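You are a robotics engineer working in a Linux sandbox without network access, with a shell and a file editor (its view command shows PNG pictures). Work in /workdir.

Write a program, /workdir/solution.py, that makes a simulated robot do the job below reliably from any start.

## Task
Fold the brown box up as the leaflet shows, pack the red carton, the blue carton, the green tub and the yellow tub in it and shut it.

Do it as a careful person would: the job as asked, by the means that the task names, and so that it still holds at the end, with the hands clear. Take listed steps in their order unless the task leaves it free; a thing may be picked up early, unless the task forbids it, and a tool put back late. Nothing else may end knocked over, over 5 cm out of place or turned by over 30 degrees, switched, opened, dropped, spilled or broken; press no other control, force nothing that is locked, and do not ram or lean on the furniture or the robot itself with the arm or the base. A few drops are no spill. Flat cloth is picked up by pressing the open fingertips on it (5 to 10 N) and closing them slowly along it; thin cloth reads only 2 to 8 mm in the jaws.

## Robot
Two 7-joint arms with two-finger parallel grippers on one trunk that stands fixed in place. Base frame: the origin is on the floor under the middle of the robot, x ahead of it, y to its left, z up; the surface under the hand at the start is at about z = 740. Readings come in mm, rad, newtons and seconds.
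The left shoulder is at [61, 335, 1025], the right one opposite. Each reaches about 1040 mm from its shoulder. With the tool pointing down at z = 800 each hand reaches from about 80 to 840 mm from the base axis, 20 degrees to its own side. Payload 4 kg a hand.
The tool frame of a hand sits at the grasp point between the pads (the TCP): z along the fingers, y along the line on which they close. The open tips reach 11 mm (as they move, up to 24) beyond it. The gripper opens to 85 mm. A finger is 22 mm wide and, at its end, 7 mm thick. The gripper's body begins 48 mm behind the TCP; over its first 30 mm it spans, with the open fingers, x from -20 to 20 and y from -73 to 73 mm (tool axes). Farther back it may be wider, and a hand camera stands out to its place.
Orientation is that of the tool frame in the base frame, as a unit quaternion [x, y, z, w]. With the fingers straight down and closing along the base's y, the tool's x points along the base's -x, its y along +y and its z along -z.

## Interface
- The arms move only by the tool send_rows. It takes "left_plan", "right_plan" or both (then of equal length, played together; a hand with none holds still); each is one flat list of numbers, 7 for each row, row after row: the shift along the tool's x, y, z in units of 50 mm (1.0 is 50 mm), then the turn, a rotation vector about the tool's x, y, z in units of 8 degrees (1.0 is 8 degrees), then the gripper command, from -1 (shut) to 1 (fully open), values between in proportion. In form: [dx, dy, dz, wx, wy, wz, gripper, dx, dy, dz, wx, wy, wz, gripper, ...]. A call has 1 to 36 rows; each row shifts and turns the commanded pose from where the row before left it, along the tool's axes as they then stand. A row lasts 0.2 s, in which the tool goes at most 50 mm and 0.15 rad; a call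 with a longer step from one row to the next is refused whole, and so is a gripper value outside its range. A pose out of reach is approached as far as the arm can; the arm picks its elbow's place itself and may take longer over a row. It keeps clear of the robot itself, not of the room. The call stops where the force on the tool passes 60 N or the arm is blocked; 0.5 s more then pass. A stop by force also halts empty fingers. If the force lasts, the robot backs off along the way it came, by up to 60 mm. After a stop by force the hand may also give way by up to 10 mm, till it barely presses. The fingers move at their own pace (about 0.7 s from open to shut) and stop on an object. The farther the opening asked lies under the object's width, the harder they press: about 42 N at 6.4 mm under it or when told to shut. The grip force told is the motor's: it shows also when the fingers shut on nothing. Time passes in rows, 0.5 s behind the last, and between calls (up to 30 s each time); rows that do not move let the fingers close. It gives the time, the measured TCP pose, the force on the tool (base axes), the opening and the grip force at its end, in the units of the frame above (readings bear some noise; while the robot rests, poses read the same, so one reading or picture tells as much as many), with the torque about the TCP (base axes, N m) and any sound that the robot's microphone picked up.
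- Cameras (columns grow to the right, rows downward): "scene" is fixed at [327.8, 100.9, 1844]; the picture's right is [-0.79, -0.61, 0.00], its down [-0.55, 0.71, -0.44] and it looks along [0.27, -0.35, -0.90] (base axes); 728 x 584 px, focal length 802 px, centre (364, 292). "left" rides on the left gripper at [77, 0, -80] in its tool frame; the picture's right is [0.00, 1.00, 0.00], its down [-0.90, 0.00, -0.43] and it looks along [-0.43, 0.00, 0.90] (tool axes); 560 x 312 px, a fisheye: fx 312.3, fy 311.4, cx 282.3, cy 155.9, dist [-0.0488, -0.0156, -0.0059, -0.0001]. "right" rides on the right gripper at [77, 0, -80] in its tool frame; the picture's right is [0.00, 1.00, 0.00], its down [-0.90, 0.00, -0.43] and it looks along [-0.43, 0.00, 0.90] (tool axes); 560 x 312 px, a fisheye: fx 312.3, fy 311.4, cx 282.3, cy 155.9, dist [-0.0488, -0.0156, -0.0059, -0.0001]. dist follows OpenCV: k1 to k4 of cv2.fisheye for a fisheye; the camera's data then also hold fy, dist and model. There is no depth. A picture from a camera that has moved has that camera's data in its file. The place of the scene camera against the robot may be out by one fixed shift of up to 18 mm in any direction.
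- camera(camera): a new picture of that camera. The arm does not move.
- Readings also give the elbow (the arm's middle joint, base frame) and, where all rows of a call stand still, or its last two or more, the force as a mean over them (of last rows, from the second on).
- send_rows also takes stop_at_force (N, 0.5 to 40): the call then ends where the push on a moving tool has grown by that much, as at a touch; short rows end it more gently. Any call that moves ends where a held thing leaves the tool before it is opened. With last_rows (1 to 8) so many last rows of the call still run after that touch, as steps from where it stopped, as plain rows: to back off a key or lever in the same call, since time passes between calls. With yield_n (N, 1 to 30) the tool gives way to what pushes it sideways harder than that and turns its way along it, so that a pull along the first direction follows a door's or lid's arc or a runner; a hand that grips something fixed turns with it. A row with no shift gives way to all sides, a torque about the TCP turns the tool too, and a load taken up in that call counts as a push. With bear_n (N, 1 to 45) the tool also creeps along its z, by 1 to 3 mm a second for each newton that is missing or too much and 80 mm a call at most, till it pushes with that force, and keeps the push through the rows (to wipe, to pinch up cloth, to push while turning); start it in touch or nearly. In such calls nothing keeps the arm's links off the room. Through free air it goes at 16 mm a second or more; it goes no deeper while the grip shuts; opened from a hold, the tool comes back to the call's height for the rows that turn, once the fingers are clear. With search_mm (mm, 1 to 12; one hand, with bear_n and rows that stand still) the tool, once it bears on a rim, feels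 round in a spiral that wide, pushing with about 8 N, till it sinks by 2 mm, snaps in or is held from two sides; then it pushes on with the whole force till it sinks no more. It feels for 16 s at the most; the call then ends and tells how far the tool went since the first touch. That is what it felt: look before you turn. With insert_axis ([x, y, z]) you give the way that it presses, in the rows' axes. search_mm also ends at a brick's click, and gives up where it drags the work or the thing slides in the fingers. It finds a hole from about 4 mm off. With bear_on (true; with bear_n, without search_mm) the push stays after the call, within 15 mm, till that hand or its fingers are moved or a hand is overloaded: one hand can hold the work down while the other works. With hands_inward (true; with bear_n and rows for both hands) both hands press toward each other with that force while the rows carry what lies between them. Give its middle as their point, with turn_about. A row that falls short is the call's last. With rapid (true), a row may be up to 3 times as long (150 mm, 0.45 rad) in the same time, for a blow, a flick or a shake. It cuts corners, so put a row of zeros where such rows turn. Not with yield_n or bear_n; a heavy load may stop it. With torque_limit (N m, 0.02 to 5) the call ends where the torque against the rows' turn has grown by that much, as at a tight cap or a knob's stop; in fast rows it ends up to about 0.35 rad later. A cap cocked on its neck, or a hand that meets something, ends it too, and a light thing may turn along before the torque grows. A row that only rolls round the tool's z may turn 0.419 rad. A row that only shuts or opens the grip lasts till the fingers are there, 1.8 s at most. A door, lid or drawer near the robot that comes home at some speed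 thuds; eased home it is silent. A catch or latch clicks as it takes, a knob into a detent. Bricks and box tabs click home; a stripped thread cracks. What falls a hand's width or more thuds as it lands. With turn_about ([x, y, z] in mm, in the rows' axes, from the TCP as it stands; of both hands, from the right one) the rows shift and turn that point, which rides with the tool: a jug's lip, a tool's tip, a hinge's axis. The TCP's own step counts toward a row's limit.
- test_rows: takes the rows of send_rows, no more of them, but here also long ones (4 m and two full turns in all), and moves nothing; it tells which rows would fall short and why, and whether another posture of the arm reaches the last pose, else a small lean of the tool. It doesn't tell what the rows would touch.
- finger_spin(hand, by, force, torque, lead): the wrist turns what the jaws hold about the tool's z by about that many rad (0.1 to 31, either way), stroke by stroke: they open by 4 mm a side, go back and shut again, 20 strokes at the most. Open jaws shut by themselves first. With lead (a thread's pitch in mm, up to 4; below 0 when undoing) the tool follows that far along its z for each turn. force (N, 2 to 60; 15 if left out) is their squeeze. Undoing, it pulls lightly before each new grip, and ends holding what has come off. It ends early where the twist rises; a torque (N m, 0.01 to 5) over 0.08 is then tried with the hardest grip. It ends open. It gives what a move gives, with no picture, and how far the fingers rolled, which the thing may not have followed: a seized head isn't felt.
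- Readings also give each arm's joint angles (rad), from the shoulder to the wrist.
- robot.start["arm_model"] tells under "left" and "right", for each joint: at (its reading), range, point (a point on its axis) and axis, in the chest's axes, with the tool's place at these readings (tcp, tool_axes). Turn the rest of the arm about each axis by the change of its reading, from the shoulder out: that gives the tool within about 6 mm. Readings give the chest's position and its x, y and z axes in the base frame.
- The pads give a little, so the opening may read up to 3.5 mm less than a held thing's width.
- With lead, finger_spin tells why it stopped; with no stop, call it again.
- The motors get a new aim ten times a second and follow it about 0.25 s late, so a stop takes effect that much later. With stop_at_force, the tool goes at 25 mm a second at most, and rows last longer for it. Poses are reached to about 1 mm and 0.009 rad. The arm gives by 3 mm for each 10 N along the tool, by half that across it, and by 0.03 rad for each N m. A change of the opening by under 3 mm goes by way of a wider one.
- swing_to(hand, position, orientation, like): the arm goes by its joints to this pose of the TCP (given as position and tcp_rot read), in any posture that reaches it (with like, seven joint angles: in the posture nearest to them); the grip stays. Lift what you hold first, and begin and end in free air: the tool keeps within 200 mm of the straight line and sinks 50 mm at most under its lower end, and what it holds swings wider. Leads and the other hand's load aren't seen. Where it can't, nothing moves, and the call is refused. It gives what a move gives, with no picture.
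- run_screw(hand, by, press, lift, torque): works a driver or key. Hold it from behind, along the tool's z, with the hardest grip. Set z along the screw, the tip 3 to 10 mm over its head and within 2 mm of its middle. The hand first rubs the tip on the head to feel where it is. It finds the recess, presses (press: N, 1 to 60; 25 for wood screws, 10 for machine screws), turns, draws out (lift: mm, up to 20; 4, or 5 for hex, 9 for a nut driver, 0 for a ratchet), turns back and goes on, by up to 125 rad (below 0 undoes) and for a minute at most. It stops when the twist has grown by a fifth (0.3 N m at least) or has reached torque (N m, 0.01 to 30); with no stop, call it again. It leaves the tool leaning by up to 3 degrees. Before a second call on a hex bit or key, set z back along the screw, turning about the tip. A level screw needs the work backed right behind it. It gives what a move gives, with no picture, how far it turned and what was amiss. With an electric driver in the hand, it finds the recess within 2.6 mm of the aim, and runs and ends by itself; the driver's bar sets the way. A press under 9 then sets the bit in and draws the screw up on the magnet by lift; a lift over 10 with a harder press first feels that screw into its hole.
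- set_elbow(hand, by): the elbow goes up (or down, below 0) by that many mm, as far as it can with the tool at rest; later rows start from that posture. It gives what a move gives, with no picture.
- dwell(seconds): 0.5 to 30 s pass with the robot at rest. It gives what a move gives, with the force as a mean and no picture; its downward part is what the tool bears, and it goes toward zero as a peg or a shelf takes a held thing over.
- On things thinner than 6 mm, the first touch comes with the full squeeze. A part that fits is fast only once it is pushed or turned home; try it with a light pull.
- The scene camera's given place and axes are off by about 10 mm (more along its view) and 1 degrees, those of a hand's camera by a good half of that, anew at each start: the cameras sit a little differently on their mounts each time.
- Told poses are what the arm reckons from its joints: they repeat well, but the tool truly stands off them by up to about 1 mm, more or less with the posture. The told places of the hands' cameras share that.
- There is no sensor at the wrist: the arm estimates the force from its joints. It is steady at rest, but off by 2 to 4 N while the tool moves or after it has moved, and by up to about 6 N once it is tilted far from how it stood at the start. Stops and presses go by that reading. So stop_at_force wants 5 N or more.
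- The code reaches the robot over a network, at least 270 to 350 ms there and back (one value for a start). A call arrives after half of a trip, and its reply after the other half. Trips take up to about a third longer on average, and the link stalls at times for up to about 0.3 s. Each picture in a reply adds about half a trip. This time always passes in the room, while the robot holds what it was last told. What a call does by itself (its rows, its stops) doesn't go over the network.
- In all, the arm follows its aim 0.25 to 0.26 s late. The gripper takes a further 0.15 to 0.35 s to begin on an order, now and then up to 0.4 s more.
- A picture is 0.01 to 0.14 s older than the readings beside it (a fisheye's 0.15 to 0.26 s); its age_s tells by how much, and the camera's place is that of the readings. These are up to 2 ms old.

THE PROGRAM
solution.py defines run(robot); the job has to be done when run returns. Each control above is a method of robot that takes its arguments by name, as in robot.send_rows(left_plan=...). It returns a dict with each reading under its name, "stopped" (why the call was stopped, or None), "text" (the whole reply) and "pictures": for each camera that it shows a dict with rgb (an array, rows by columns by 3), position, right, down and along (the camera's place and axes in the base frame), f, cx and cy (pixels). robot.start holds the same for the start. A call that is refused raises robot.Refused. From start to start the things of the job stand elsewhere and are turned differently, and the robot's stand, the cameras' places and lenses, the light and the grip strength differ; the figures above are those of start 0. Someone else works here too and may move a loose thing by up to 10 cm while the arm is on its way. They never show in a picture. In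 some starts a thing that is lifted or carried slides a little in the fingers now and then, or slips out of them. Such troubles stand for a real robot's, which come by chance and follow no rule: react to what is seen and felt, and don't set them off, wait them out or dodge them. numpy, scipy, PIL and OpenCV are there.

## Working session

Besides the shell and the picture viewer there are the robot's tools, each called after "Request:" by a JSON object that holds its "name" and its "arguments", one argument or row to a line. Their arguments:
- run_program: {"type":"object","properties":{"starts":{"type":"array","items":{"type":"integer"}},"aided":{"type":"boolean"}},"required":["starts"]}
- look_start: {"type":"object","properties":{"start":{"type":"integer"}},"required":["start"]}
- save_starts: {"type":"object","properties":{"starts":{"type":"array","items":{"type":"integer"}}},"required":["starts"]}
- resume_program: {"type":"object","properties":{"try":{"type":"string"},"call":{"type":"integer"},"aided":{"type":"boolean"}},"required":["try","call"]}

Start 0 reads:
time_s: 0.0
left_position: [501.1, 507.1, 1052.9]
left_tcp_rot: [0.001, 1.0, 0.0, 0.0]
left_force: [0.0, 0.0, 0.0]
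left_wrist_torque: [0.0, 0.0, 0.0]
left_grip_width: 85.1
left_finger_force: 0.1
left_joint angles: [0.122, 0.473, 0.829, 1.349, -0.344, 1.466, -2.454]
left_elbow: [255.3, 314.3, 1397.0]
right_position: [506.9, -419.9, 1076.0]
right_tcp_rot: [0.0, 1.0, 0.0, 0.0]
right_force: [0.0, 0.0, 0.0]
right_wrist_torque: [0.0, 0.0, 0.0]
right_grip_width: 85.1
right_finger_force: 0.1
right_joint angles: [0.456, 0.478, 1.082, 1.36, -0.417, 1.546, -2.555]
right_elbow: [241.9, -250.9, 1396.1]
chest position: [0.0, -0.1, 1024.7]
chest axes: [[1.0, -0.0002, 0.0], [0.0002, 1.0, 0.0], [0.0, 0.0, 1.0]]
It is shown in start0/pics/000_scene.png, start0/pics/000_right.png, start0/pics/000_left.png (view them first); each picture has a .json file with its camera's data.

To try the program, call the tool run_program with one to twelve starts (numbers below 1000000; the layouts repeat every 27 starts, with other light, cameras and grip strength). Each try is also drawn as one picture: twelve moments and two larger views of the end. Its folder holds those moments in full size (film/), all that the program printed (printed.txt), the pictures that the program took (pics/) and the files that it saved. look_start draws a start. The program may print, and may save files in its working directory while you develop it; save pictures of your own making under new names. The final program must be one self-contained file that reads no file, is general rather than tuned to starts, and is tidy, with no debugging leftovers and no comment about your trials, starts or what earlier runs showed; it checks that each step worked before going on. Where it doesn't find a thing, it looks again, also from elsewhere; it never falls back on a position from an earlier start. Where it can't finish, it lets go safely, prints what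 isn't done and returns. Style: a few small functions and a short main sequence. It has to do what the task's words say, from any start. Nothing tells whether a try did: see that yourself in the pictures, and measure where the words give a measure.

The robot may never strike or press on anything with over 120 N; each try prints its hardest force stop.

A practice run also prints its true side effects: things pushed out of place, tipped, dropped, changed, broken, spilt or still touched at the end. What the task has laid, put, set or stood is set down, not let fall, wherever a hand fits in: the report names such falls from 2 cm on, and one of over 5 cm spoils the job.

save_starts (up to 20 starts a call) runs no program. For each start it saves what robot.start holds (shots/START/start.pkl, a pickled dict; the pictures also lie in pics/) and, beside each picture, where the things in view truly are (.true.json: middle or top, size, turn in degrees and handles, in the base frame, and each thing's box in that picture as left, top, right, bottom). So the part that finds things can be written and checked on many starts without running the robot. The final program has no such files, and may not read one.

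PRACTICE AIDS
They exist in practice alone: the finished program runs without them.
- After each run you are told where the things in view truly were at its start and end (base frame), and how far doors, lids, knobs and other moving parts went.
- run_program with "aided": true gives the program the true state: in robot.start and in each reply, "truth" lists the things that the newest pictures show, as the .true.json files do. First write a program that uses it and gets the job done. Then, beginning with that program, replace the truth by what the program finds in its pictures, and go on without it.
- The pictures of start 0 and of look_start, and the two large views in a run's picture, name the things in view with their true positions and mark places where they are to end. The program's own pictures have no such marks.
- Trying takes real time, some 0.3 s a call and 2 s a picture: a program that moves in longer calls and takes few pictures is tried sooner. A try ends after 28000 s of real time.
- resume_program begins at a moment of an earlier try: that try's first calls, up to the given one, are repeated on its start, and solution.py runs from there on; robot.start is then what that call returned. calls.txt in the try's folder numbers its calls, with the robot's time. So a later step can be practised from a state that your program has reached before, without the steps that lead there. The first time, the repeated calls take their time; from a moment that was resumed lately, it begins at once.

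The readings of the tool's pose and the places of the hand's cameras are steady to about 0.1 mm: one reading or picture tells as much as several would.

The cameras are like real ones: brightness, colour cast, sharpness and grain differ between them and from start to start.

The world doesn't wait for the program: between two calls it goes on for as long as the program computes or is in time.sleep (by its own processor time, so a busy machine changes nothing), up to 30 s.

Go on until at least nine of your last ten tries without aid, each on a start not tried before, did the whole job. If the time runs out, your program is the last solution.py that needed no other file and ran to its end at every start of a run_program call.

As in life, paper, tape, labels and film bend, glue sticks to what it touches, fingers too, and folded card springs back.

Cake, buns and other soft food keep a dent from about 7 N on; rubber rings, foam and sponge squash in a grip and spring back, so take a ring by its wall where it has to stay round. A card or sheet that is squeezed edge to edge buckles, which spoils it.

```bash
cd /workdir; ls -laR . | head -50; cat start0/pics/*.json; nproc; python3 -c "import cv2, scipy, numpy; print(cv2.__version__, scipy.__version__, numpy.__version__)"
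```

```text
.:
total 16
drwxr-xr-x  4 agent agent 4096 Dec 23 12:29 .
drwxr-xr-x 22 root  root  4096 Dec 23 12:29 ..
drwxr-xr-x  2 agent agent 4096 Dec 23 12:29 pics
drwxr-xr-x  3 agent agent 4096 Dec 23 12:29 start0

./pics:
total 8
drwxr-xr-x 2 agent agent 4096 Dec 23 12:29 .
drwxr-xr-x 4 agent agent 4096 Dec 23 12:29 ..

./start0:
total 12
drwxr-xr-x 3 agent agent 4096 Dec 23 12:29 .
drwxr-xr-x 4 agent agent 4096 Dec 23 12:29 ..
drwxr-xr-x 2 agent agent 4096 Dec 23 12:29 pics

./start0/pics:
total 1024
drwxr-xr-x 2 agent agent   4096 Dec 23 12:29 .
drwxr-xr-x 3 agent agent   4096 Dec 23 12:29 ..
-rw-r--r-- 1 agent agent    273 Jan  1  1970 000_left.json
-rw-r--r-- 1 agent agent 214456 Jan  1  1970 000_left.png
-rw-r--r-- 1 agent agent    273 Jan  1  1970 000_right.json
-rw-r--r-- 1 agent agent 219803 Jan  1  1970 000_right.png
-rw-r--r-- 1 agent agent    195 Jan  1  1970 000_scene.json
-rw-r--r-- 1 agent agent 587395 Jan  1  1970 000_scene.png
{"position": [424.7, 508.0, 1132.9], "right": [0.0024, 1.0, 0.0004], "down": [0.9025, -0.0024, 0.4307], "along": [0.4307, -0.0006, -0.9025], "f": 312.3, "cx": 282.3, "cy": 155.9, "fy": 311.4, "dist": [-0.0488, -0.0156, -0.0059, -0.0001], "model": "fisheye", "age_s": 0.189}{"position": [430.7, -421.0, 1156.0], "right": [0.0015, 1.0, -0.0007], "down": [0.903, -0.0011, 0.4297], "along": [0.4297, -0.0013, -0.903], "f": 312.3, "cx": 282.3, "cy": 155.9, "fy": 311.4, "dist": [-0.0488, -0.0156, -0.0059, -0.0001], "model": "fisheye", "age_s": 0.176}{"position": [327.8, 100.9, 1844.0], "right": [-0.7893, -0.614, 0.0], "down": [-0.5504, 0.7075, -0.4433], "along": [0.2722, -0.3499, -0.8964], "f": 802.3, "cx": 364.0, "cy": 292.0, "age_s": 0.08}2
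4.12.0 1.16.1 2.3.5
```

View /workdir/start0/pics/000_scene.png

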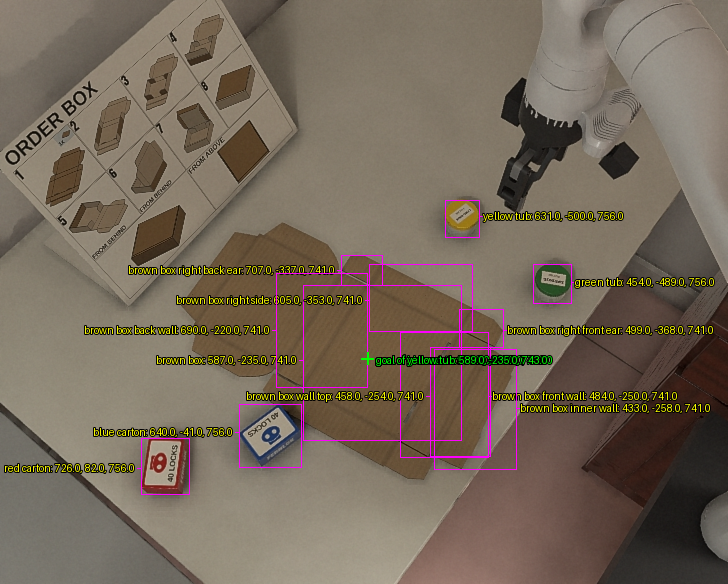

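View /workdir/start0/pics/000_right.png

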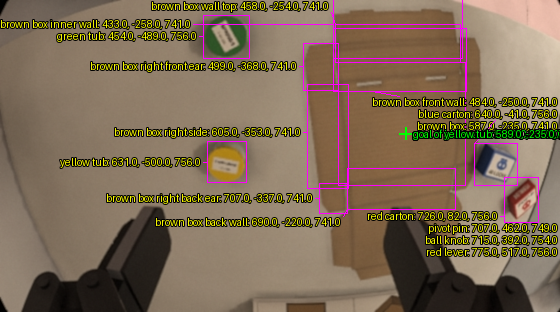

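View /workdir/start0/pics/000_left.png

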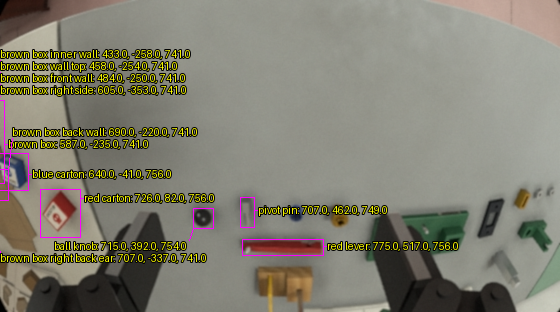

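Request:
{"name": "save_starts", "arguments": {
  "starts": [0,1,2,3,4,5,6,7,8,9,10,11,12,13,14,15,16,17,18,19]
}}

```text
shots/0: start.pkl, pics/000_scene.true.json, pics/000_right.true.json, pics/000_left.true.json
shots/1: start.pkl, pics/000_scene.true.json, pics/000_right.true.json, pics/000_left.true.json
shots/2: start.pkl, pics/000_scene.true.json, pics/000_right.true.json, pics/000_left.true.json
shots/3: start.pkl, pics/000_scene.true.json, pics/000_right.true.json, pics/000_left.true.json
shots/4: start.pkl, pics/000_scene.true.json, pics/000_right.true.json, pics/000_left.true.json
shots/5: start.pkl, pics/000_scene.true.json, pics/000_right.true.json, pics/000_left.true.json
shots/6: start.pkl, pics/000_scene.true.json, pics/000_right.true.json, pics/000_left.true.json
shots/7: start.pkl, pics/000_scene.true.json, pics/000_right.true.json, pics/000_left.true.json
shots/8: start.pkl, pics/000_scene.true.json, pics/000_right.true.json, pics/000_left.true.json
shots/9: start.pkl, pics/000_scene.true.json, pics/000_right.true.json, pics/000_left.true.json
shots/10: start.pkl, pics/000_scene.true.json, pics/000_right.true.json, pics/000_left.true.json
shots/11: start.pkl, pics/000_scene.true.json, pics/000_right.true.json, pics/000_left.true.json
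shots/12: start.pkl, pics/000_scene.true.json, pics/000_right.true.json, pics/000_left.true.json
shots/13: start.pkl, pics/000_scene.true.json, pics/000_right.true.json, pics/000_left.true.json
shots/14: start.pkl, pics/000_scene.true.json, pics/000_right.true.json, pics/000_left.true.json
shots/15: start.pkl, pics/000_scene.true.json, pics/000_right.true.json, pics/000_left.true.json
shots/16: start.pkl, pics/000_scene.true.json, pics/000_right.true.json, pics/000_left.true.json
shots/17: start.pkl, pics/000_scene.true.json, pics/000_right.true.json, pics/000_left.true.json
shots/18: start.pkl, pics/000_scene.true.json, pics/000_right.true.json, pics/000_left.true.json
shots/19: start.pkl, pics/000_scene.true.json, pics/000_right.true.json, pics/000_left.true.json
```

Request:
{"name": "save_starts", "arguments": {
  "starts": [20,21,22,23,24,25,26]
}}

```text
shots/20: start.pkl, pics/000_scene.true.json, pics/000_right.true.json, pics/000_left.true.json
shots/21: start.pkl, pics/000_scene.true.json, pics/000_right.true.json, pics/000_left.true.json
shots/22: start.pkl, pics/000_scene.true.json, pics/000_right.true.json, pics/000_left.true.json
shots/23: start.pkl, pics/000_scene.true.json, pics/000_right.true.json, pics/000_left.true.json
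shots/24: start.pkl, pics/000_scene.true.json, pics/000_right.true.json, pics/000_left.true.json
shots/25: start.pkl, pics/000_scene.true.json, pics/000_right.true.json, pics/000_left.true.json
shots/26: start.pkl, pics/000_scene.true.json, pics/000_right.true.json, pics/000_left.true.json
```

```bash
cd /workdir; ls -R shots/0; cat shots/0/pics/000_scene.true.json; echo; cat shots/0/pics/000_right.true.json; python3 -c "
import pickle
d=pickle.load(open('shots/0/start.pkl','rb'))
for k,v in d.items():
    if k=='pictures':
        for c,p in v.items(): print(c,{a:(b if a!='rgb' else b.shape) for a,b in p.items()})
    else: print(k,v)
"
```

```text
shots/0:
pics
start.pkl

shots/0/pics:
000_left.json
000_left.png
000_left.true.json
000_right.json
000_right.png
000_right.true.json
000_scene.json
000_scene.png
000_scene.true.json
{"time_s": 0.0, "things": [{"name": "brown box", "centre": [587.0, -235.0, 741.0], "size": [193.0, 163.0, 3.0], "yaw": -82.0, "tilt": 0, "foot_top_z": [740.0, 743.0], "box": [303, 285, 461, 440]}, {"name": "red carton", "centre": [726.0, 82.0, 756.0], "size": [70.0, 50.0, 33.0], "yaw": -54.0, "tilt": 0, "foot_top_z": [740.0, 773.0], "box": [141, 438, 189, 494]}, {"name": "brown box inside", "top": [589.0, -235.0, 743.0], "size": [166.0, 126.0], "yaw": -82.0}, {"name": "blue carton", "centre": [640.0, -41.0, 756.0], "size": [70.0, 50.0, 33.0], "yaw": 77.0, "tilt": 0, "foot_top_z": [740.0, 773.0], "box": [239, 404, 301, 467]}, {"name": "green tub", "centre": [454.0, -489.0, 756.0], "size": [54.0, 54.0, 33.0], "yaw": 27.0, "tilt": 0, "foot_top_z": [740.0, 773.0], "box": [533, 264, 571, 303]}, {"name": "yellow tub", "centre": [631.0, -500.0, 756.0], "size": [54.0, 54.0, 33.0], "yaw": 78.0, "tilt": 0, "foot_top_z": [740.0, 773.0], "box": [445, 200,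 479, 237]}, {"name": "brown box right front ear", "centre": [499.0, -368.0, 741.0], "handles": [[476.0, -367.0, 741.0]], "moves": "turns", "axis": [-0.15, 0.99, 0.0], "pivot": [527.0, -365.0, 741.0], "now": -0.0, "shut_open": [90.0, 0.0], "box": [459, 309, 503, 347]}, {"name": "brown box right side", "centre": [605.0, -353.0, 741.0], "moves": "turns", "axis": [-0.99, -0.15, 0.0], "pivot": [601.0, -330.0, 741.0], "now": 0.0, "shut_open": [90.0, 0.0], "box": [369, 264, 472, 331]}, {"name": "pivot pin", "centre": [707.0, 462.0, 749.0], "size": [20.0, 17.0, 49.0], "yaw": -90.0, "tilt": 90, "foot_top_z": [740.0, 757.0]}, {"name": "brown box front wall", "centre": [484.0, -250.0, 741.0], "moves": "turns", "axis": [-0.15, 0.99, 0.0], "pivot": [506.0, -247.0, 741.0], "now": -0.0, "shut_open": [90.0, 0.0], "box": [400, 332, 488, 457]}, {"name": "brown box wall top", "centre": [458.0, -254.0, 741.0], "moves": "turns", "axis": [-0.15, 0.99, 0.0], "pivot": [462.0, -254.0, 741.0], "now": -0.0, "shut_open": [90.0, 0.0], "box": [430, 347, 490, 456]}, {"name": "brown box inner wall", "centre": [433.0, -258.0, 741.0], "handles": [[419.0, -260.0, 741.0]], "moves": "turns", "axis": [-0.15, 0.99, 0.0], "pivot": [455.0, -255.0, 741.0], "now": 0.0, "shut_open": [90.0, 0.0], "box": [434, 349, 516, 469]}, {"name": "ball knob", "centre": [715.0, 392.0, 754.0], "size": [29.0, 30.0, 27.0], "yaw": -90.0, "tilt": 0, "foot_top_z": [740.0, 767.0]}, {"name": "brown box right back ear", "centre": [707.0, -337.0, 741.0], "handles": [[725.0, -331.0, 741.0]], "moves": "turns", "axis": [0.15, -0.99, 0.0], "pivot": [682.0, -342.0, 741.0], "now": 0.0, "shut_open": [90.0, 0.0], "box": [341, 255, 382, 285]}, {"name": "red lever", "centre": [775.0, 517.0, 756.0], "size": [130.0, 12.0, 32.0], "yaw": -93.0, "tilt":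 0, "foot_top_z": [740.0, 772.0]}, {"name": "brown box back wall", "centre": [690.0, -220.0, 741.0], "moves": "turns", "axis": [0.15, -0.99, 0.0], "pivot": [668.0, -223.0, 741.0], "now": -0.0, "shut_open": [90.0, 0.0], "box": [276, 273, 367, 387]}]}
{"time_s": 0.0, "things": [{"name": "brown box", "centre": [587.0, -235.0, 741.0], "size": [193.0, 163.0, 3.0], "yaw": -82.0, "tilt": 0, "foot_top_z": [740.0, 743.0], "box": [338, 62, 465, 185]}, {"name": "red carton", "centre": [726.0, 82.0, 756.0], "size": [70.0, 50.0, 33.0], "yaw": -54.0, "tilt": 0, "foot_top_z": [740.0, 773.0], "box": [504, 177, 538, 222]}, {"name": "brown box inside", "top": [589.0, -235.0, 743.0], "size": [166.0, 126.0], "yaw": -82.0}, {"name": "blue carton", "centre": [640.0, -41.0, 756.0], "size": [70.0, 50.0, 33.0], "yaw": 77.0, "tilt": 0, "foot_top_z": [740.0, 773.0], "box": [474, 143, 517, 185]}, {"name": "green tub", "centre": [454.0, -489.0, 756.0], "size": [54.0, 54.0, 33.0], "yaw": 27.0, "tilt": 0, "foot_top_z": [740.0, 773.0], "box": [203, 15, 249, 58]}, {"name": "yellow tub", "centre": [631.0, -500.0, 756.0], "size": [54.0, 54.0, 33.0], "yaw": 78.0, "tilt": 0, "foot_top_z": [740.0, 773.0], "box": [207, 141, 246, 182]}, {"name": "brown box right front ear", "centre": [499.0, -368.0, 741.0], "handles": [[476.0, -367.0, 741.0]], "moves": "turns", "axis": [-0.15, 0.99, 0.0], "pivot": [527.0, -365.0, 741.0], "now": -0.0, "shut_open": [90.0, 0.0], "box": [303, 43, 338, 90]}, {"name": "brown box right side", "centre": [605.0, -353.0, 741.0], "moves": "turns", "axis": [-0.99, -0.15, 0.0], "pivot": [601.0, -330.0, 741.0], "now": 0.0, "shut_open": [90.0, 0.0], "box": [307, 84, 348, 188]}, {"name": "pivot pin", "centre": [707.0, 462.0, 749.0], "size": [20.0, 17.0, 49.0], "yaw": -90.0, "tilt": 90, "foot_top_z":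 [740.0, 757.0], "box": [585, 171, 592, 188]}, {"name": "brown box front wall", "centre": [484.0, -250.0, 741.0], "moves": "turns", "axis": [-0.15, 0.99, 0.0], "pivot": [506.0, -247.0, 741.0], "now": -0.0, "shut_open": [90.0, 0.0], "box": [333, 28, 466, 91]}, {"name": "brown box wall top", "centre": [458.0, -254.0, 741.0], "moves": "turns", "axis": [-0.15, 0.99, 0.0], "pivot": [462.0, -254.0, 741.0], "now": -0.0, "shut_open": [90.0, 0.0], "box": [335, 24, 460, 62]}, {"name": "brown box inner wall", "centre": [433.0, -258.0, 741.0], "handles": [[419.0, -260.0, 741.0]], "moves": "turns", "axis": [-0.15, 0.99, 0.0], "pivot": [455.0, -255.0, 741.0], "now": 0.0, "shut_open": [90.0, 0.0], "box": [333, -6, 462, 58]}, {"name": "ball knob", "centre": [715.0, 392.0, 754.0], "size": [29.0, 30.0, 27.0], "yaw": -90.0, "tilt": 0, "foot_top_z": [740.0, 767.0], "box": [576, 179, 584, 191]}, {"name": "brown box right back ear", "centre": [707.0, -337.0, 741.0], "handles": [[725.0, -331.0, 741.0]], "moves": "turns", "axis": [0.15, -0.99, 0.0], "pivot": [682.0, -342.0, 741.0], "now": 0.0, "shut_open": [90.0, 0.0], "box": [319, 183, 347, 213]}, {"name": "red lever", "centre": [775.0, 517.0, 756.0], "size": [130.0, 12.0, 32.0], "yaw": -93.0, "tilt": 0, "foot_top_z": [740.0, 772.0], "box": [580, 192, 595, 206]}, {"name": "brown box back wall", "centre": [690.0, -220.0, 741.0], "moves": "turns", "axis": [0.15, -0.99, 0.0], "pivot": [668.0, -223.0, 741.0], "now": -0.0, "shut_open": [90.0, 0.0], "box": [347, 168, 455, 209]}]}stopped None
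text time_s: 0.0
left_position: [501.1, 507.1, 1052.9]
left_tcp_rot: [0.001, 1.0, 0.0, 0.0]
left_force: [0.0, 0.0, 0.0]
left_wrist_torque: [0.0, 0.0, 0.0]
left_grip_width: 85.1
left_finger_force: 0.1
left_joint angles: [0.122, 0.473, 0.829, 1.349, -0.344, 1.466, -2.454]
left_elbow: [255.3, 314.3, 1397.0]
right_position: [506.9, -419.9, 1076.0]
right_tcp_rot: [0.0, 1.0, 0.0, 0.0]
right_force: [0.0, 0.0, 0.0]
right_wrist_torque: [0.0, 0.0, 0.0]
right_grip_width: 85.1
right_finger_force: 0.1
right_joint angles: [0.456, 0.478, 1.082, 1.36, -0.417, 1.546, -2.555]
right_elbow: [241.9, -250.9, 1396.1]
chest position: [0.0, -0.1, 1024.7]
chest axes: [[1.0, -0.0002, 0.0], [0.0002, 1.0, 0.0], [0.0, 0.0, 1.0]]
time_s 0.0
left_position [501.1, 507.1, 1052.9]
left_tcp_rot [0.001, 1.0, 0.0, 0.0]
left_force [0.0, 0.0, 0.0]
left_wrist_torque [0.0, 0.0, 0.0]
left_grip_width 85.1
left_finger_force 0.1
left_joint angles [0.122, 0.473, 0.829, 1.349, -0.344, 1.466, -2.454]
left_elbow [255.3, 314.3, 1397.0]
right_position [506.9, -419.9, 1076.0]
right_tcp_rot [0.0, 1.0, 0.0, 0.0]
right_force [0.0, 0.0, 0.0]
right_wrist_torque [0.0, 0.0, 0.0]
right_grip_width 85.1
right_finger_force 0.1
right_joint angles [0.456, 0.478, 1.082, 1.36, -0.417, 1.546, -2.555]
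right_elbow [241.9, -250.9, 1396.1]
chest position [0.0, -0.1, 1024.7]
chest axes [[1.0, -0.0002, 0.0], [0.0002, 1.0, 0.0], [0.0, 0.0, 1.0]]
scene {'position': array([ 327.8,  100.9, 1844. ]), 'right': array([-0.7893, -0.614 ,  0.    ]), 'down': array([-0.5504,  0.7075, -0.4433]), 'along': array([ 0.2722, -0.3499, -0.8964]), 'f': 802.3, 'cx': 364.0, 'cy': 292.0, 'age_s': 0.08, 'rgb': (584, 728, 3)}
right {'position': array([ 430.7, -421. , 1156. ]), 'right': array([ 1.5e-03,  1.0e+00, -7.0e-04]), 'down': array([ 0.903 , -0.0011,  0.4297]), 'along': array([ 0.4297, -0.0013, -0.903 ]), 'f': 312.3, 'cx': 282.3, 'cy': 155.9, 'fy': 311.4, 'dist': array([-0.0488, -0.0156, -0.0059, -0.0001]), 'model': 'fisheye', 'age_s': 0.176, 'rgb': (312, 560, 3)}
left {'position': array([ 424.7,  508. , 1132.9]), 'right': array([2.4e-03, 1.0e+00, 4.0e-04]), 'down': array([ 0.9025, -0.0024,  0.4307]), 'along': array([ 4.307e-01, -6.000e-04, -9.025e-01]), 'f': 312.3, 'cx': 282.3, 'cy': 155.9, 'fy': 311.4, 'dist': array([-0.0488, -0.0156, -0.0059, -0.0001]), 'model': 'fisheye', 'age_s': 0.189, 'rgb': (312, 560, 3)}
arm_model {'left': {'at': [0.12165, 0.47264, 0.82955, 1.34896, -0.344, 1.4659, -2.45306], 'range': [[-3.05433, 3.05433], [-2.19911, 2.19911], [-3.05433, 3.05433], [0.03491, 2.53073], [-3.05433, 3.05433], [-2.04204, 2.04204], [-3.05433, 3.05433]], 'point': [[60.0, 330.0, -128.4], [60.7, 335.3, 0.0], [156.5, 330.0, 187.3], [255.2, 313.6, 372.5], [419.1, 440.3, 348.7], [500.7, 507.0, 337.7], [500.8, 507.0, 170.2]], 'axis': [[0.0, 0.0, -1.0], [0.1214, 0.9926, 0.0], [0.4519, -0.0553, 0.8904], [-0.5699, 0.7499, 0.3358], [0.7689, 0.6309, -0.1039], [-0.6342, 0.7731, 0.0005], [0.0003, 0.0008, -1.0]], 'slides': [False, False, False, False, False, False, False], 'tcp': [500.9, 507.1, 28.2], 'tool_axes':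 [[-1.0, 0.0015, -0.0003], [0.0015, 1.0, 0.0008], [0.0003, 0.0008, -1.0]]}, 'right': {'at': [0.45536, 0.47805, 1.08263, 1.35891, -0.41748, 1.54689, -2.55481], 'range': [[-3.05433, 3.05433], [-2.19911, 2.19911], [-3.05433, 3.05433], [0.03491, 2.53073], [-3.05433, 3.05433], [-2.04204, 2.04204], [-3.05433, 3.05433]], 'point': [[60.0, -330.0, -128.4], [62.4, -334.8, 0.0], [152.1, -298.0, 186.8], [242.2, -250.5, 371.0], [418.8, -361.1, 363.4], [507.1, -419.6, 360.8], [507.1, -419.6, 193.4]], 'axis': [[0.0, 0.0, 1.0], [-0.4398, 0.8981, 0.0], [-0.4131, -0.2023, -0.8879], [0.498, 0.7661, -0.4062], [-0.8323, 0.5538, 0.0242], [0.5539, 0.8326, -0.0009], [0.0007, 0.0006, 1.0]], 'slides': [False, False, False, False, False, False, False], 'tcp': [507.0, -419.7, 51.3], 'tool_axes': [[-1.0, 0.0003, 0.0007], [0.0003, 1.0, -0.0006], [-0.0007, -0.0006, -1.0]]}}
```

```bash
cd /workdir; mkdir -p v; python3 -c "
import pickle,cv2,numpy as np
ims=[]
for s in range(27):
    d=pickle.load(open(f'shots/{s}/start.pkl','rb'))
    im=d['pictures']['scene']['rgb'][:,:,::-1].copy()
    if s==0: cv2.imwrite('v/s0.png',cv2.resize(im,None,fx=2,fy=2,interpolation=cv2.INTER_CUBIC))
    cv2.putText(im,str(s),(10,40),0,1.3,(0,0,255),3)
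    ims.append(cv2.resize(im,(600,480)))
for k in range(3):
    g=ims[k*9:k*9+9]
    cv2.imwrite(f'v/all{k}.png',np.vstack([np.hstack(g[i*3:i*3+3]) for i in range(3)]))
"
python3 - <<'E'
import json,pickle
for s in range(27):
    d=pickle.load(open(f'/workdir/shots/{s}/start.pkl','rb'))
    T={}
    for c in ['scene','left','right']:
        for t in json.load(open(f'/workdir/shots/{s}/pics/000_{c}.true.json'))['things']: T[t['name']]=t
    b=T['brown box']
    print(s,b['centre'],b['size'],b['yaw'],'|',[(n[:3],T[n]['centre'][:2],T[n]['yaw']) for n in ['red carton','blue carton','green tub','yellow tub'] if n in T], d['left_position'],d['right_position'],d['chest position'])
    print('    ',[n for n in T if 'box' not in n and n not in ['red carton','blue carton','green tub','yellow tub']], [T[n]['size'] for n in ['red carton','blue carton','green tub','yellow tub'] if n in T])
E
```

```text
0 [587.0, -235.0, 741.0] [193.0, 163.0, 3.0] -82.0 | [('red', [726.0, 82.0], -54.0), ('blu', [640.0, -41.0], 77.0), ('gre', [454.0, -489.0], 27.0), ('yel', [631.0, -500.0], 78.0)] [501.1, 507.1, 1052.9] [506.9, -419.9, 1076.0] [0.0, -0.1, 1024.7]
     ['pivot pin', 'ball knob', 'red lever'] [[70.0, 50.0, 33.0], [70.0, 50.0, 33.0], [54.0, 54.0, 33.0], [54.0, 54.0, 33.0]]
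1 [641.0, -179.0, 741.0] [193.0, 163.0, 3.0] 122.0 | [('red', [507.0, 16.0], 166.0), ('blu', [426.0, -79.0], 149.0), ('gre', [395.0, -467.0], -100.0), ('yel', [584.0, -537.0], -159.0)] [543.2, -24.7, 1060.2] [438.4, -514.6, 1082.6] [-0.1, -0.2, 1024.8]
     [] [[70.0, 50.0, 33.0], [70.0, 50.0, 33.0], [54.0, 54.0, 33.0], [54.0, 54.0, 33.0]]
2 [618.0, -242.0, 741.0] [193.0, 163.0, 3.0] -69.0 | [('red', [474.0, -16.0], 98.0), ('blu', [720.0, 52.0], 139.0), ('gre', [613.0, -582.0], -138.0), ('yel', [538.0, -486.0], 14.0)] [542.6, -31.7, 1067.2] [512.5, -583.7, 1027.8] [-0.0, 0.1, 1024.7]
     [] [[70.0, 50.0, 33.0], [70.0, 50.0, 33.0], [54.0, 54.0, 33.0], [54.0, 54.0, 33.0]]
3 [531.0, -311.0, 741.0] [193.0, 163.0, 3.0] -114.0 | [('red', [552.0, -57.0], 37.0), ('blu', [692.0, -69.0], -82.0), ('gre', [445.0, -524.0], -168.0), ('yel', [545.0, -625.0], -179.0)] [534.8, -97.3, 978.9] [510.7, -534.7, 1033.9] [0.1, -0.0, 1024.7]
     [] [[70.0, 50.0, 33.0], [70.0, 50.0, 33.0], [54.0, 54.0, 33.0], [54.0, 54.0, 33.0]]
4 [624.0, -369.0, 741.0] [193.0, 163.0, 3.0] -89.0 | [('red', [818.0, -115.0], -120.0), ('blu', [599.0, -7.0], 117.0), ('gre', [629.0, -615.0], -4.0), ('yel', [436.0, -528.0], 18.0)] [518.6, 451.4, 1021.6] [473.9, -584.4, 1019.1] [0.1, -0.1, 1024.8]
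     ['pivot pin', 'ball knob', 'red lever', 'steel ram'] [[70.0, 50.0, 33.0], [70.0, 50.0, 33.0], [54.0, 54.0, 33.0], [54.0, 54.0, 33.0]]
5 [584.0, -283.0, 741.0] [193.0, 163.0, 3.0] -79.0 | [('red', [661.0, 37.0], -55.0), ('blu', [540.0, -77.0], 123.0), ('gre', [457.0, -498.0], 5.0), ('yel', [546.0, -562.0], 176.0)] [454.8, -69.7, 1041.4] [458.5, -603.9, 1037.4] [0.1, 0.1, 1024.7]
     [] [[70.0, 50.0, 33.0], [70.0, 50.0, 33.0], [54.0, 54.0, 33.0], [54.0, 54.0, 33.0]]
6 [506.0, -233.0, 741.0] [193.0, 163.0, 3.0] -93.0 | [('red', [529.0, -27.0], -35.0), ('blu', [752.0, 28.0], 160.0), ('gre', [437.0, -500.0], -42.0), ('yel', [684.0, -450.0], 55.0)] [505.1, 496.2, 993.7] [511.1, -558.9, 1005.2] [-0.0, -0.1, 1024.7]
     ['pivot pin', 'ball knob', 'red lever', 'steel ram', 'finger guard', 'wooden holder'] [[70.0, 50.0, 33.0], [70.0, 50.0, 33.0], [54.0, 54.0, 33.0], [54.0, 54.0, 33.0]]
7 [475.0, -253.0, 741.0] [193.0, 163.0, 3.0] -70.0 | [('red', [609.0, 52.0], -59.0), ('blu', [408.0, 12.0], 131.0), ('gre', [485.0, -487.0], -94.0), ('yel', [708.0, -405.0], 173.0)] [376.0, -14.0, 1002.3] [519.6, -456.9, 975.0] [-0.0, -0.0, 1024.9]
     [] [[70.0, 50.0, 33.0], [70.0, 50.0, 33.0], [54.0, 54.0, 33.0], [54.0, 54.0, 33.0]]
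8 [516.0, -237.0, 741.0] [193.0, 163.0, 3.0] -93.0 | [('red', [457.0, 78.0], -96.0), ('blu', [611.0, 59.0], 134.0), ('gre', [567.0, -561.0], 144.0), ('yel', [539.0, -442.0], 129.0)] [376.1, 4.7, 1025.2] [502.3, -519.2, 1058.2] [0.0, -0.2, 1024.7]
     [] [[70.0, 50.0, 33.0], [70.0, 50.0, 33.0], [54.0, 54.0, 33.0], [54.0, 54.0, 33.0]]
9 [624.0, -247.0, 741.0] [193.0, 163.0, 3.0] -79.0 | [('red', [480.0, -65.0], 87.0), ('blu', [716.0, 10.0], 46.0), ('gre', [516.0, -622.0], -166.0), ('yel', [825.0, -511.0], -6.0)] [508.1, 487.5, 982.6] [481.0, -483.9, 997.7] [0.3, -0.1, 1024.8]
     ['pivot pin', 'ball knob', 'red lever', 'steel ram'] [[70.0, 50.0, 33.0], [70.0, 50.0, 33.0], [54.0, 54.0, 33.0], [54.0, 54.0, 33.0]]
10 [603.0, -236.0, 741.0] [193.0, 163.0, 3.0] -83.0 | [('red', [535.0, 3.0], -127.0), ('blu', [736.0, 53.0], -110.0), ('gre', [571.0, -603.0], -50.0), ('yel', [810.0, -410.0], -7.0)] [376.2, -4.3, 996.0] [444.5, -406.2, 1081.6] [0.1, 0.1, 1024.8]
     [] [[70.0, 50.0, 33.0], [70.0, 50.0, 33.0], [54.0, 54.0, 33.0], [54.0, 54.0, 33.0]]
11 [415.0, -217.0, 741.0] [193.0, 163.0, 3.0] -85.0 | [('red', [365.0, 39.0], -15.0), ('blu', [744.0, 15.0], -144.0), ('gre', [468.0, -450.0], 11.0), ('yel', [729.0, -376.0], 9.0)] [375.5, 19.0, 990.2] [493.6, -568.8, 1045.5] [0.0, -0.1, 1024.9]
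     [] [[70.0, 50.0, 33.0], [70.0, 50.0, 33.0], [54.0, 54.0, 33.0], [54.0, 54.0, 33.0]]
12 [556.0, -214.0, 741.0] [193.0, 163.0, 3.0] -114.0 | [('red', [847.0, -88.0], 138.0), ('blu', [693.0, -32.0], 27.0), ('gre', [532.0, -511.0], 101.0), ('yel', [810.0, -525.0], -22.0)] [375.0, 29.3, 1022.6] [502.7, -443.8, 1080.7] [-0.1, -0.0, 1024.5]
     [] [[70.0, 50.0, 33.0], [70.0, 50.0, 33.0], [54.0, 54.0, 33.0], [54.0, 54.0, 33.0]]
13 [621.0, -264.0, 741.0] [193.0, 163.0, 3.0] -93.0 | [('red', [691.0, -34.0], 167.0), ('blu', [588.0, -19.0], 18.0), ('gre', [559.0, -490.0], 29.0), ('yel', [650.0, -481.0], -139.0)] [459.5, 27.9, 987.1] [475.9, -408.5, 1031.7] [0.0, 0.0, 1024.8]
     [] [[70.0, 50.0, 33.0], [70.0, 50.0, 33.0], [54.0, 54.0, 33.0], [54.0, 54.0, 33.0]]
14 [517.0, -297.0, 741.0] [193.0, 163.0, 3.0] -95.0 | [('red', [646.0, -23.0], -70.0), ('blu', [487.0, -83.0], -35.0), ('gre', [618.0, -613.0], 146.0), ('yel', [399.0, -463.0], -84.0)] [452.0, -85.4, 1059.9] [438.6, -521.7, 1081.8] [0.1, -0.1, 1024.6]
     [] [[70.0, 50.0, 33.0], [70.0, 50.0, 33.0], [54.0, 54.0, 33.0], [54.0, 54.0, 33.0]]
15 [493.0, -344.0, 741.0] [193.0, 163.0, 3.0] -81.0 | [('red', [457.0, -83.0], -152.0), ('blu', [619.0, -113.0], 154.0), ('gre', [693.0, -529.0], 107.0), ('yel', [449.0, -702.0], 174.0)] [542.6, -28.1, 1071.8] [384.1, -569.6, 995.8] [0.1, 0.1, 1024.8]
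     [] [[70.0, 50.0, 33.0], [70.0, 50.0, 33.0], [54.0, 54.0, 33.0], [54.0, 54.0, 33.0]]
16 [504.0, -218.0, 741.0] [193.0, 163.0, 3.0] -118.0 | [('red', [410.0, -8.0], -21.0), ('blu', [522.0, 51.0], 154.0), ('gre', [520.0, -545.0], 139.0), ('yel', [380.0, -418.0], 98.0)] [376.3, 10.5, 985.1] [475.8, -582.0, 1021.6] [-0.0, 0.0, 1024.7]
     [] [[70.0, 50.0, 33.0], [70.0, 50.0, 33.0], [54.0, 54.0, 33.0], [54.0, 54.0, 33.0]]
17 [506.0, -251.0, 741.0] [193.0, 163.0, 3.0] -121.0 | [('red', [773.0, -38.0], 175.0), ('blu', [570.0, 55.0], 169.0), ('gre', [518.0, -554.0], 49.0), ('yel', [394.0, -547.0], -140.0)] [513.5, 471.5, 1007.8] [364.7, -479.2, 995.8] [0.0, -0.3, 1024.7]
     ['pivot pin', 'ball knob', 'red lever', 'steel ram'] [[70.0, 50.0, 33.0], [70.0, 50.0, 33.0], [54.0, 54.0, 33.0], [54.0, 54.0, 33.0]]
18 [582.0, -203.0, 741.0] [193.0, 163.0, 3.0] -78.0 | [('red', [557.0, 5.0], 148.0), ('blu', [700.0, 15.0], 113.0), ('gre', [552.0, -490.0], 111.0), ('yel', [624.0, -403.0], 28.0)] [542.4, 34.1, 1063.1] [476.3, -383.9, 1073.6] [0.0, -0.1, 1024.7]
     [] [[70.0, 50.0, 33.0], [70.0, 50.0, 33.0], [54.0, 54.0, 33.0], [54.0, 54.0, 33.0]]
19 [590.0, -212.0, 741.0] [193.0, 163.0, 3.0] -82.0 | [('red', [449.0, 13.0], 102.0), ('blu', [787.0, 8.0], -130.0), ('gre', [701.0, -405.0], 159.0), ('yel', [536.0, -457.0], 18.0)] [376.2, 12.9, 1043.0] [460.6, -425.1, 1018.0] [-0.1, 0.1, 1024.9]
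     [] [[70.0, 50.0, 33.0], [70.0, 50.0, 33.0], [54.0, 54.0, 33.0], [54.0, 54.0, 33.0]]
20 [595.0, -339.0, 741.0] [193.0, 163.0, 3.0] 22.0 | [('red', [360.0, -88.0], 77.0), ('blu', [450.0, 30.0], -13.0), ('gre', [413.0, -490.0], -164.0), ('yel', [556.0, -616.0], -27.0)] [373.9, -41.7, 1040.0] [519.3, -544.6, 998.3] [-0.1, -0.0, 1024.7]
     [] [[70.0, 50.0, 33.0], [70.0, 50.0, 33.0], [54.0, 54.0, 33.0], [54.0, 54.0, 33.0]]
21 [613.0, -316.0, 741.0] [193.0, 163.0, 3.0] 103.0 | [('red', [502.0, -106.0], -129.0), ('blu', [649.0, -25.0], 81.0), ('gre', [474.0, -560.0], 35.0), ('yel', [674.0, -612.0], 178.0)] [454.8, -72.6, 1083.0] [436.1, -496.4, 1052.8] [-0.2, 0.1, 1025.1]
     [] [[70.0, 50.0, 33.0], [70.0, 50.0, 33.0], [54.0, 54.0, 33.0], [54.0, 54.0, 33.0]]
22 [544.0, -258.0, 741.0] [193.0, 163.0, 3.0] -77.0 | [('red', [777.0, -26.0], 113.0), ('blu', [526.0, -29.0], 31.0), ('gre', [576.0, -537.0], 77.0), ('yel', [778.0, -463.0], -168.0)] [458.2, 38.0, 988.8] [490.2, -471.9, 988.3] [-0.1, -0.1, 1024.8]
     [] [[70.0, 50.0, 33.0], [70.0, 50.0, 33.0], [54.0, 54.0, 33.0], [54.0, 54.0, 33.0]]
23 [549.0, -313.0, 741.0] [193.0, 163.0, 3.0] -96.0 | [('red', [455.0, -95.0], -152.0), ('blu', [609.0, -42.0], -34.0), ('gre', [488.0, -570.0], 129.0), ('yel', [628.0, -628.0], 29.0)] [451.3, -88.0, 1055.6] [368.6, -568.8, 978.8] [0.1, -0.2, 1024.8]
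     [] [[70.0, 50.0, 33.0], [70.0, 50.0, 33.0], [54.0, 54.0, 33.0], [54.0, 54.0, 33.0]]
24 [532.0, -256.0, 741.0] [193.0, 163.0, 3.0] -70.0 | [('red', [542.0, 70.0], -172.0), ('blu', [533.0, -17.0], 80.0), ('gre', [554.0, -465.0], -19.0), ('yel', [434.0, -546.0], 141.0)] [511.1, 477.6, 984.6] [445.3, -480.5, 1075.2] [-0.1, -0.0, 1024.9]
     ['pivot pin', 'ball knob', 'red lever', 'steel ram', 'finger guard'] [[70.0, 50.0, 33.0], [70.0, 50.0, 33.0], [54.0, 54.0, 33.0], [54.0, 54.0, 33.0]]
25 [571.0, -252.0, 741.0] [193.0, 163.0, 3.0] -109.0 | [('red', [722.0, 71.0], 98.0), ('blu', [512.0, 4.0], 84.0), ('gre', [629.0, -580.0], 166.0), ('yel', [499.0, -447.0], 37.0)] [458.7, 40.7, 971.9] [505.0, -557.5, 993.3] [0.1, 0.1, 1024.8]
     [] [[70.0, 50.0, 33.0], [70.0, 50.0, 33.0], [54.0, 54.0, 33.0], [54.0, 54.0, 33.0]]
26 [518.0, -295.0, 741.0] [193.0, 163.0, 3.0] -92.0 | [('red', [484.0, 19.0], -141.0), ('blu', [691.0, 101.0], -176.0), ('gre', [399.0, -531.0], 162.0), ('yel', [542.0, -518.0], -107.0)] [374.2, -39.0, 973.2] [507.6, -555.6, 972.8] [0.1, 0.2, 1024.8]
     [] [[70.0, 50.0, 33.0], [70.0, 50.0, 33.0], [54.0, 54.0, 33.0], [54.0, 54.0, 33.0]]
```

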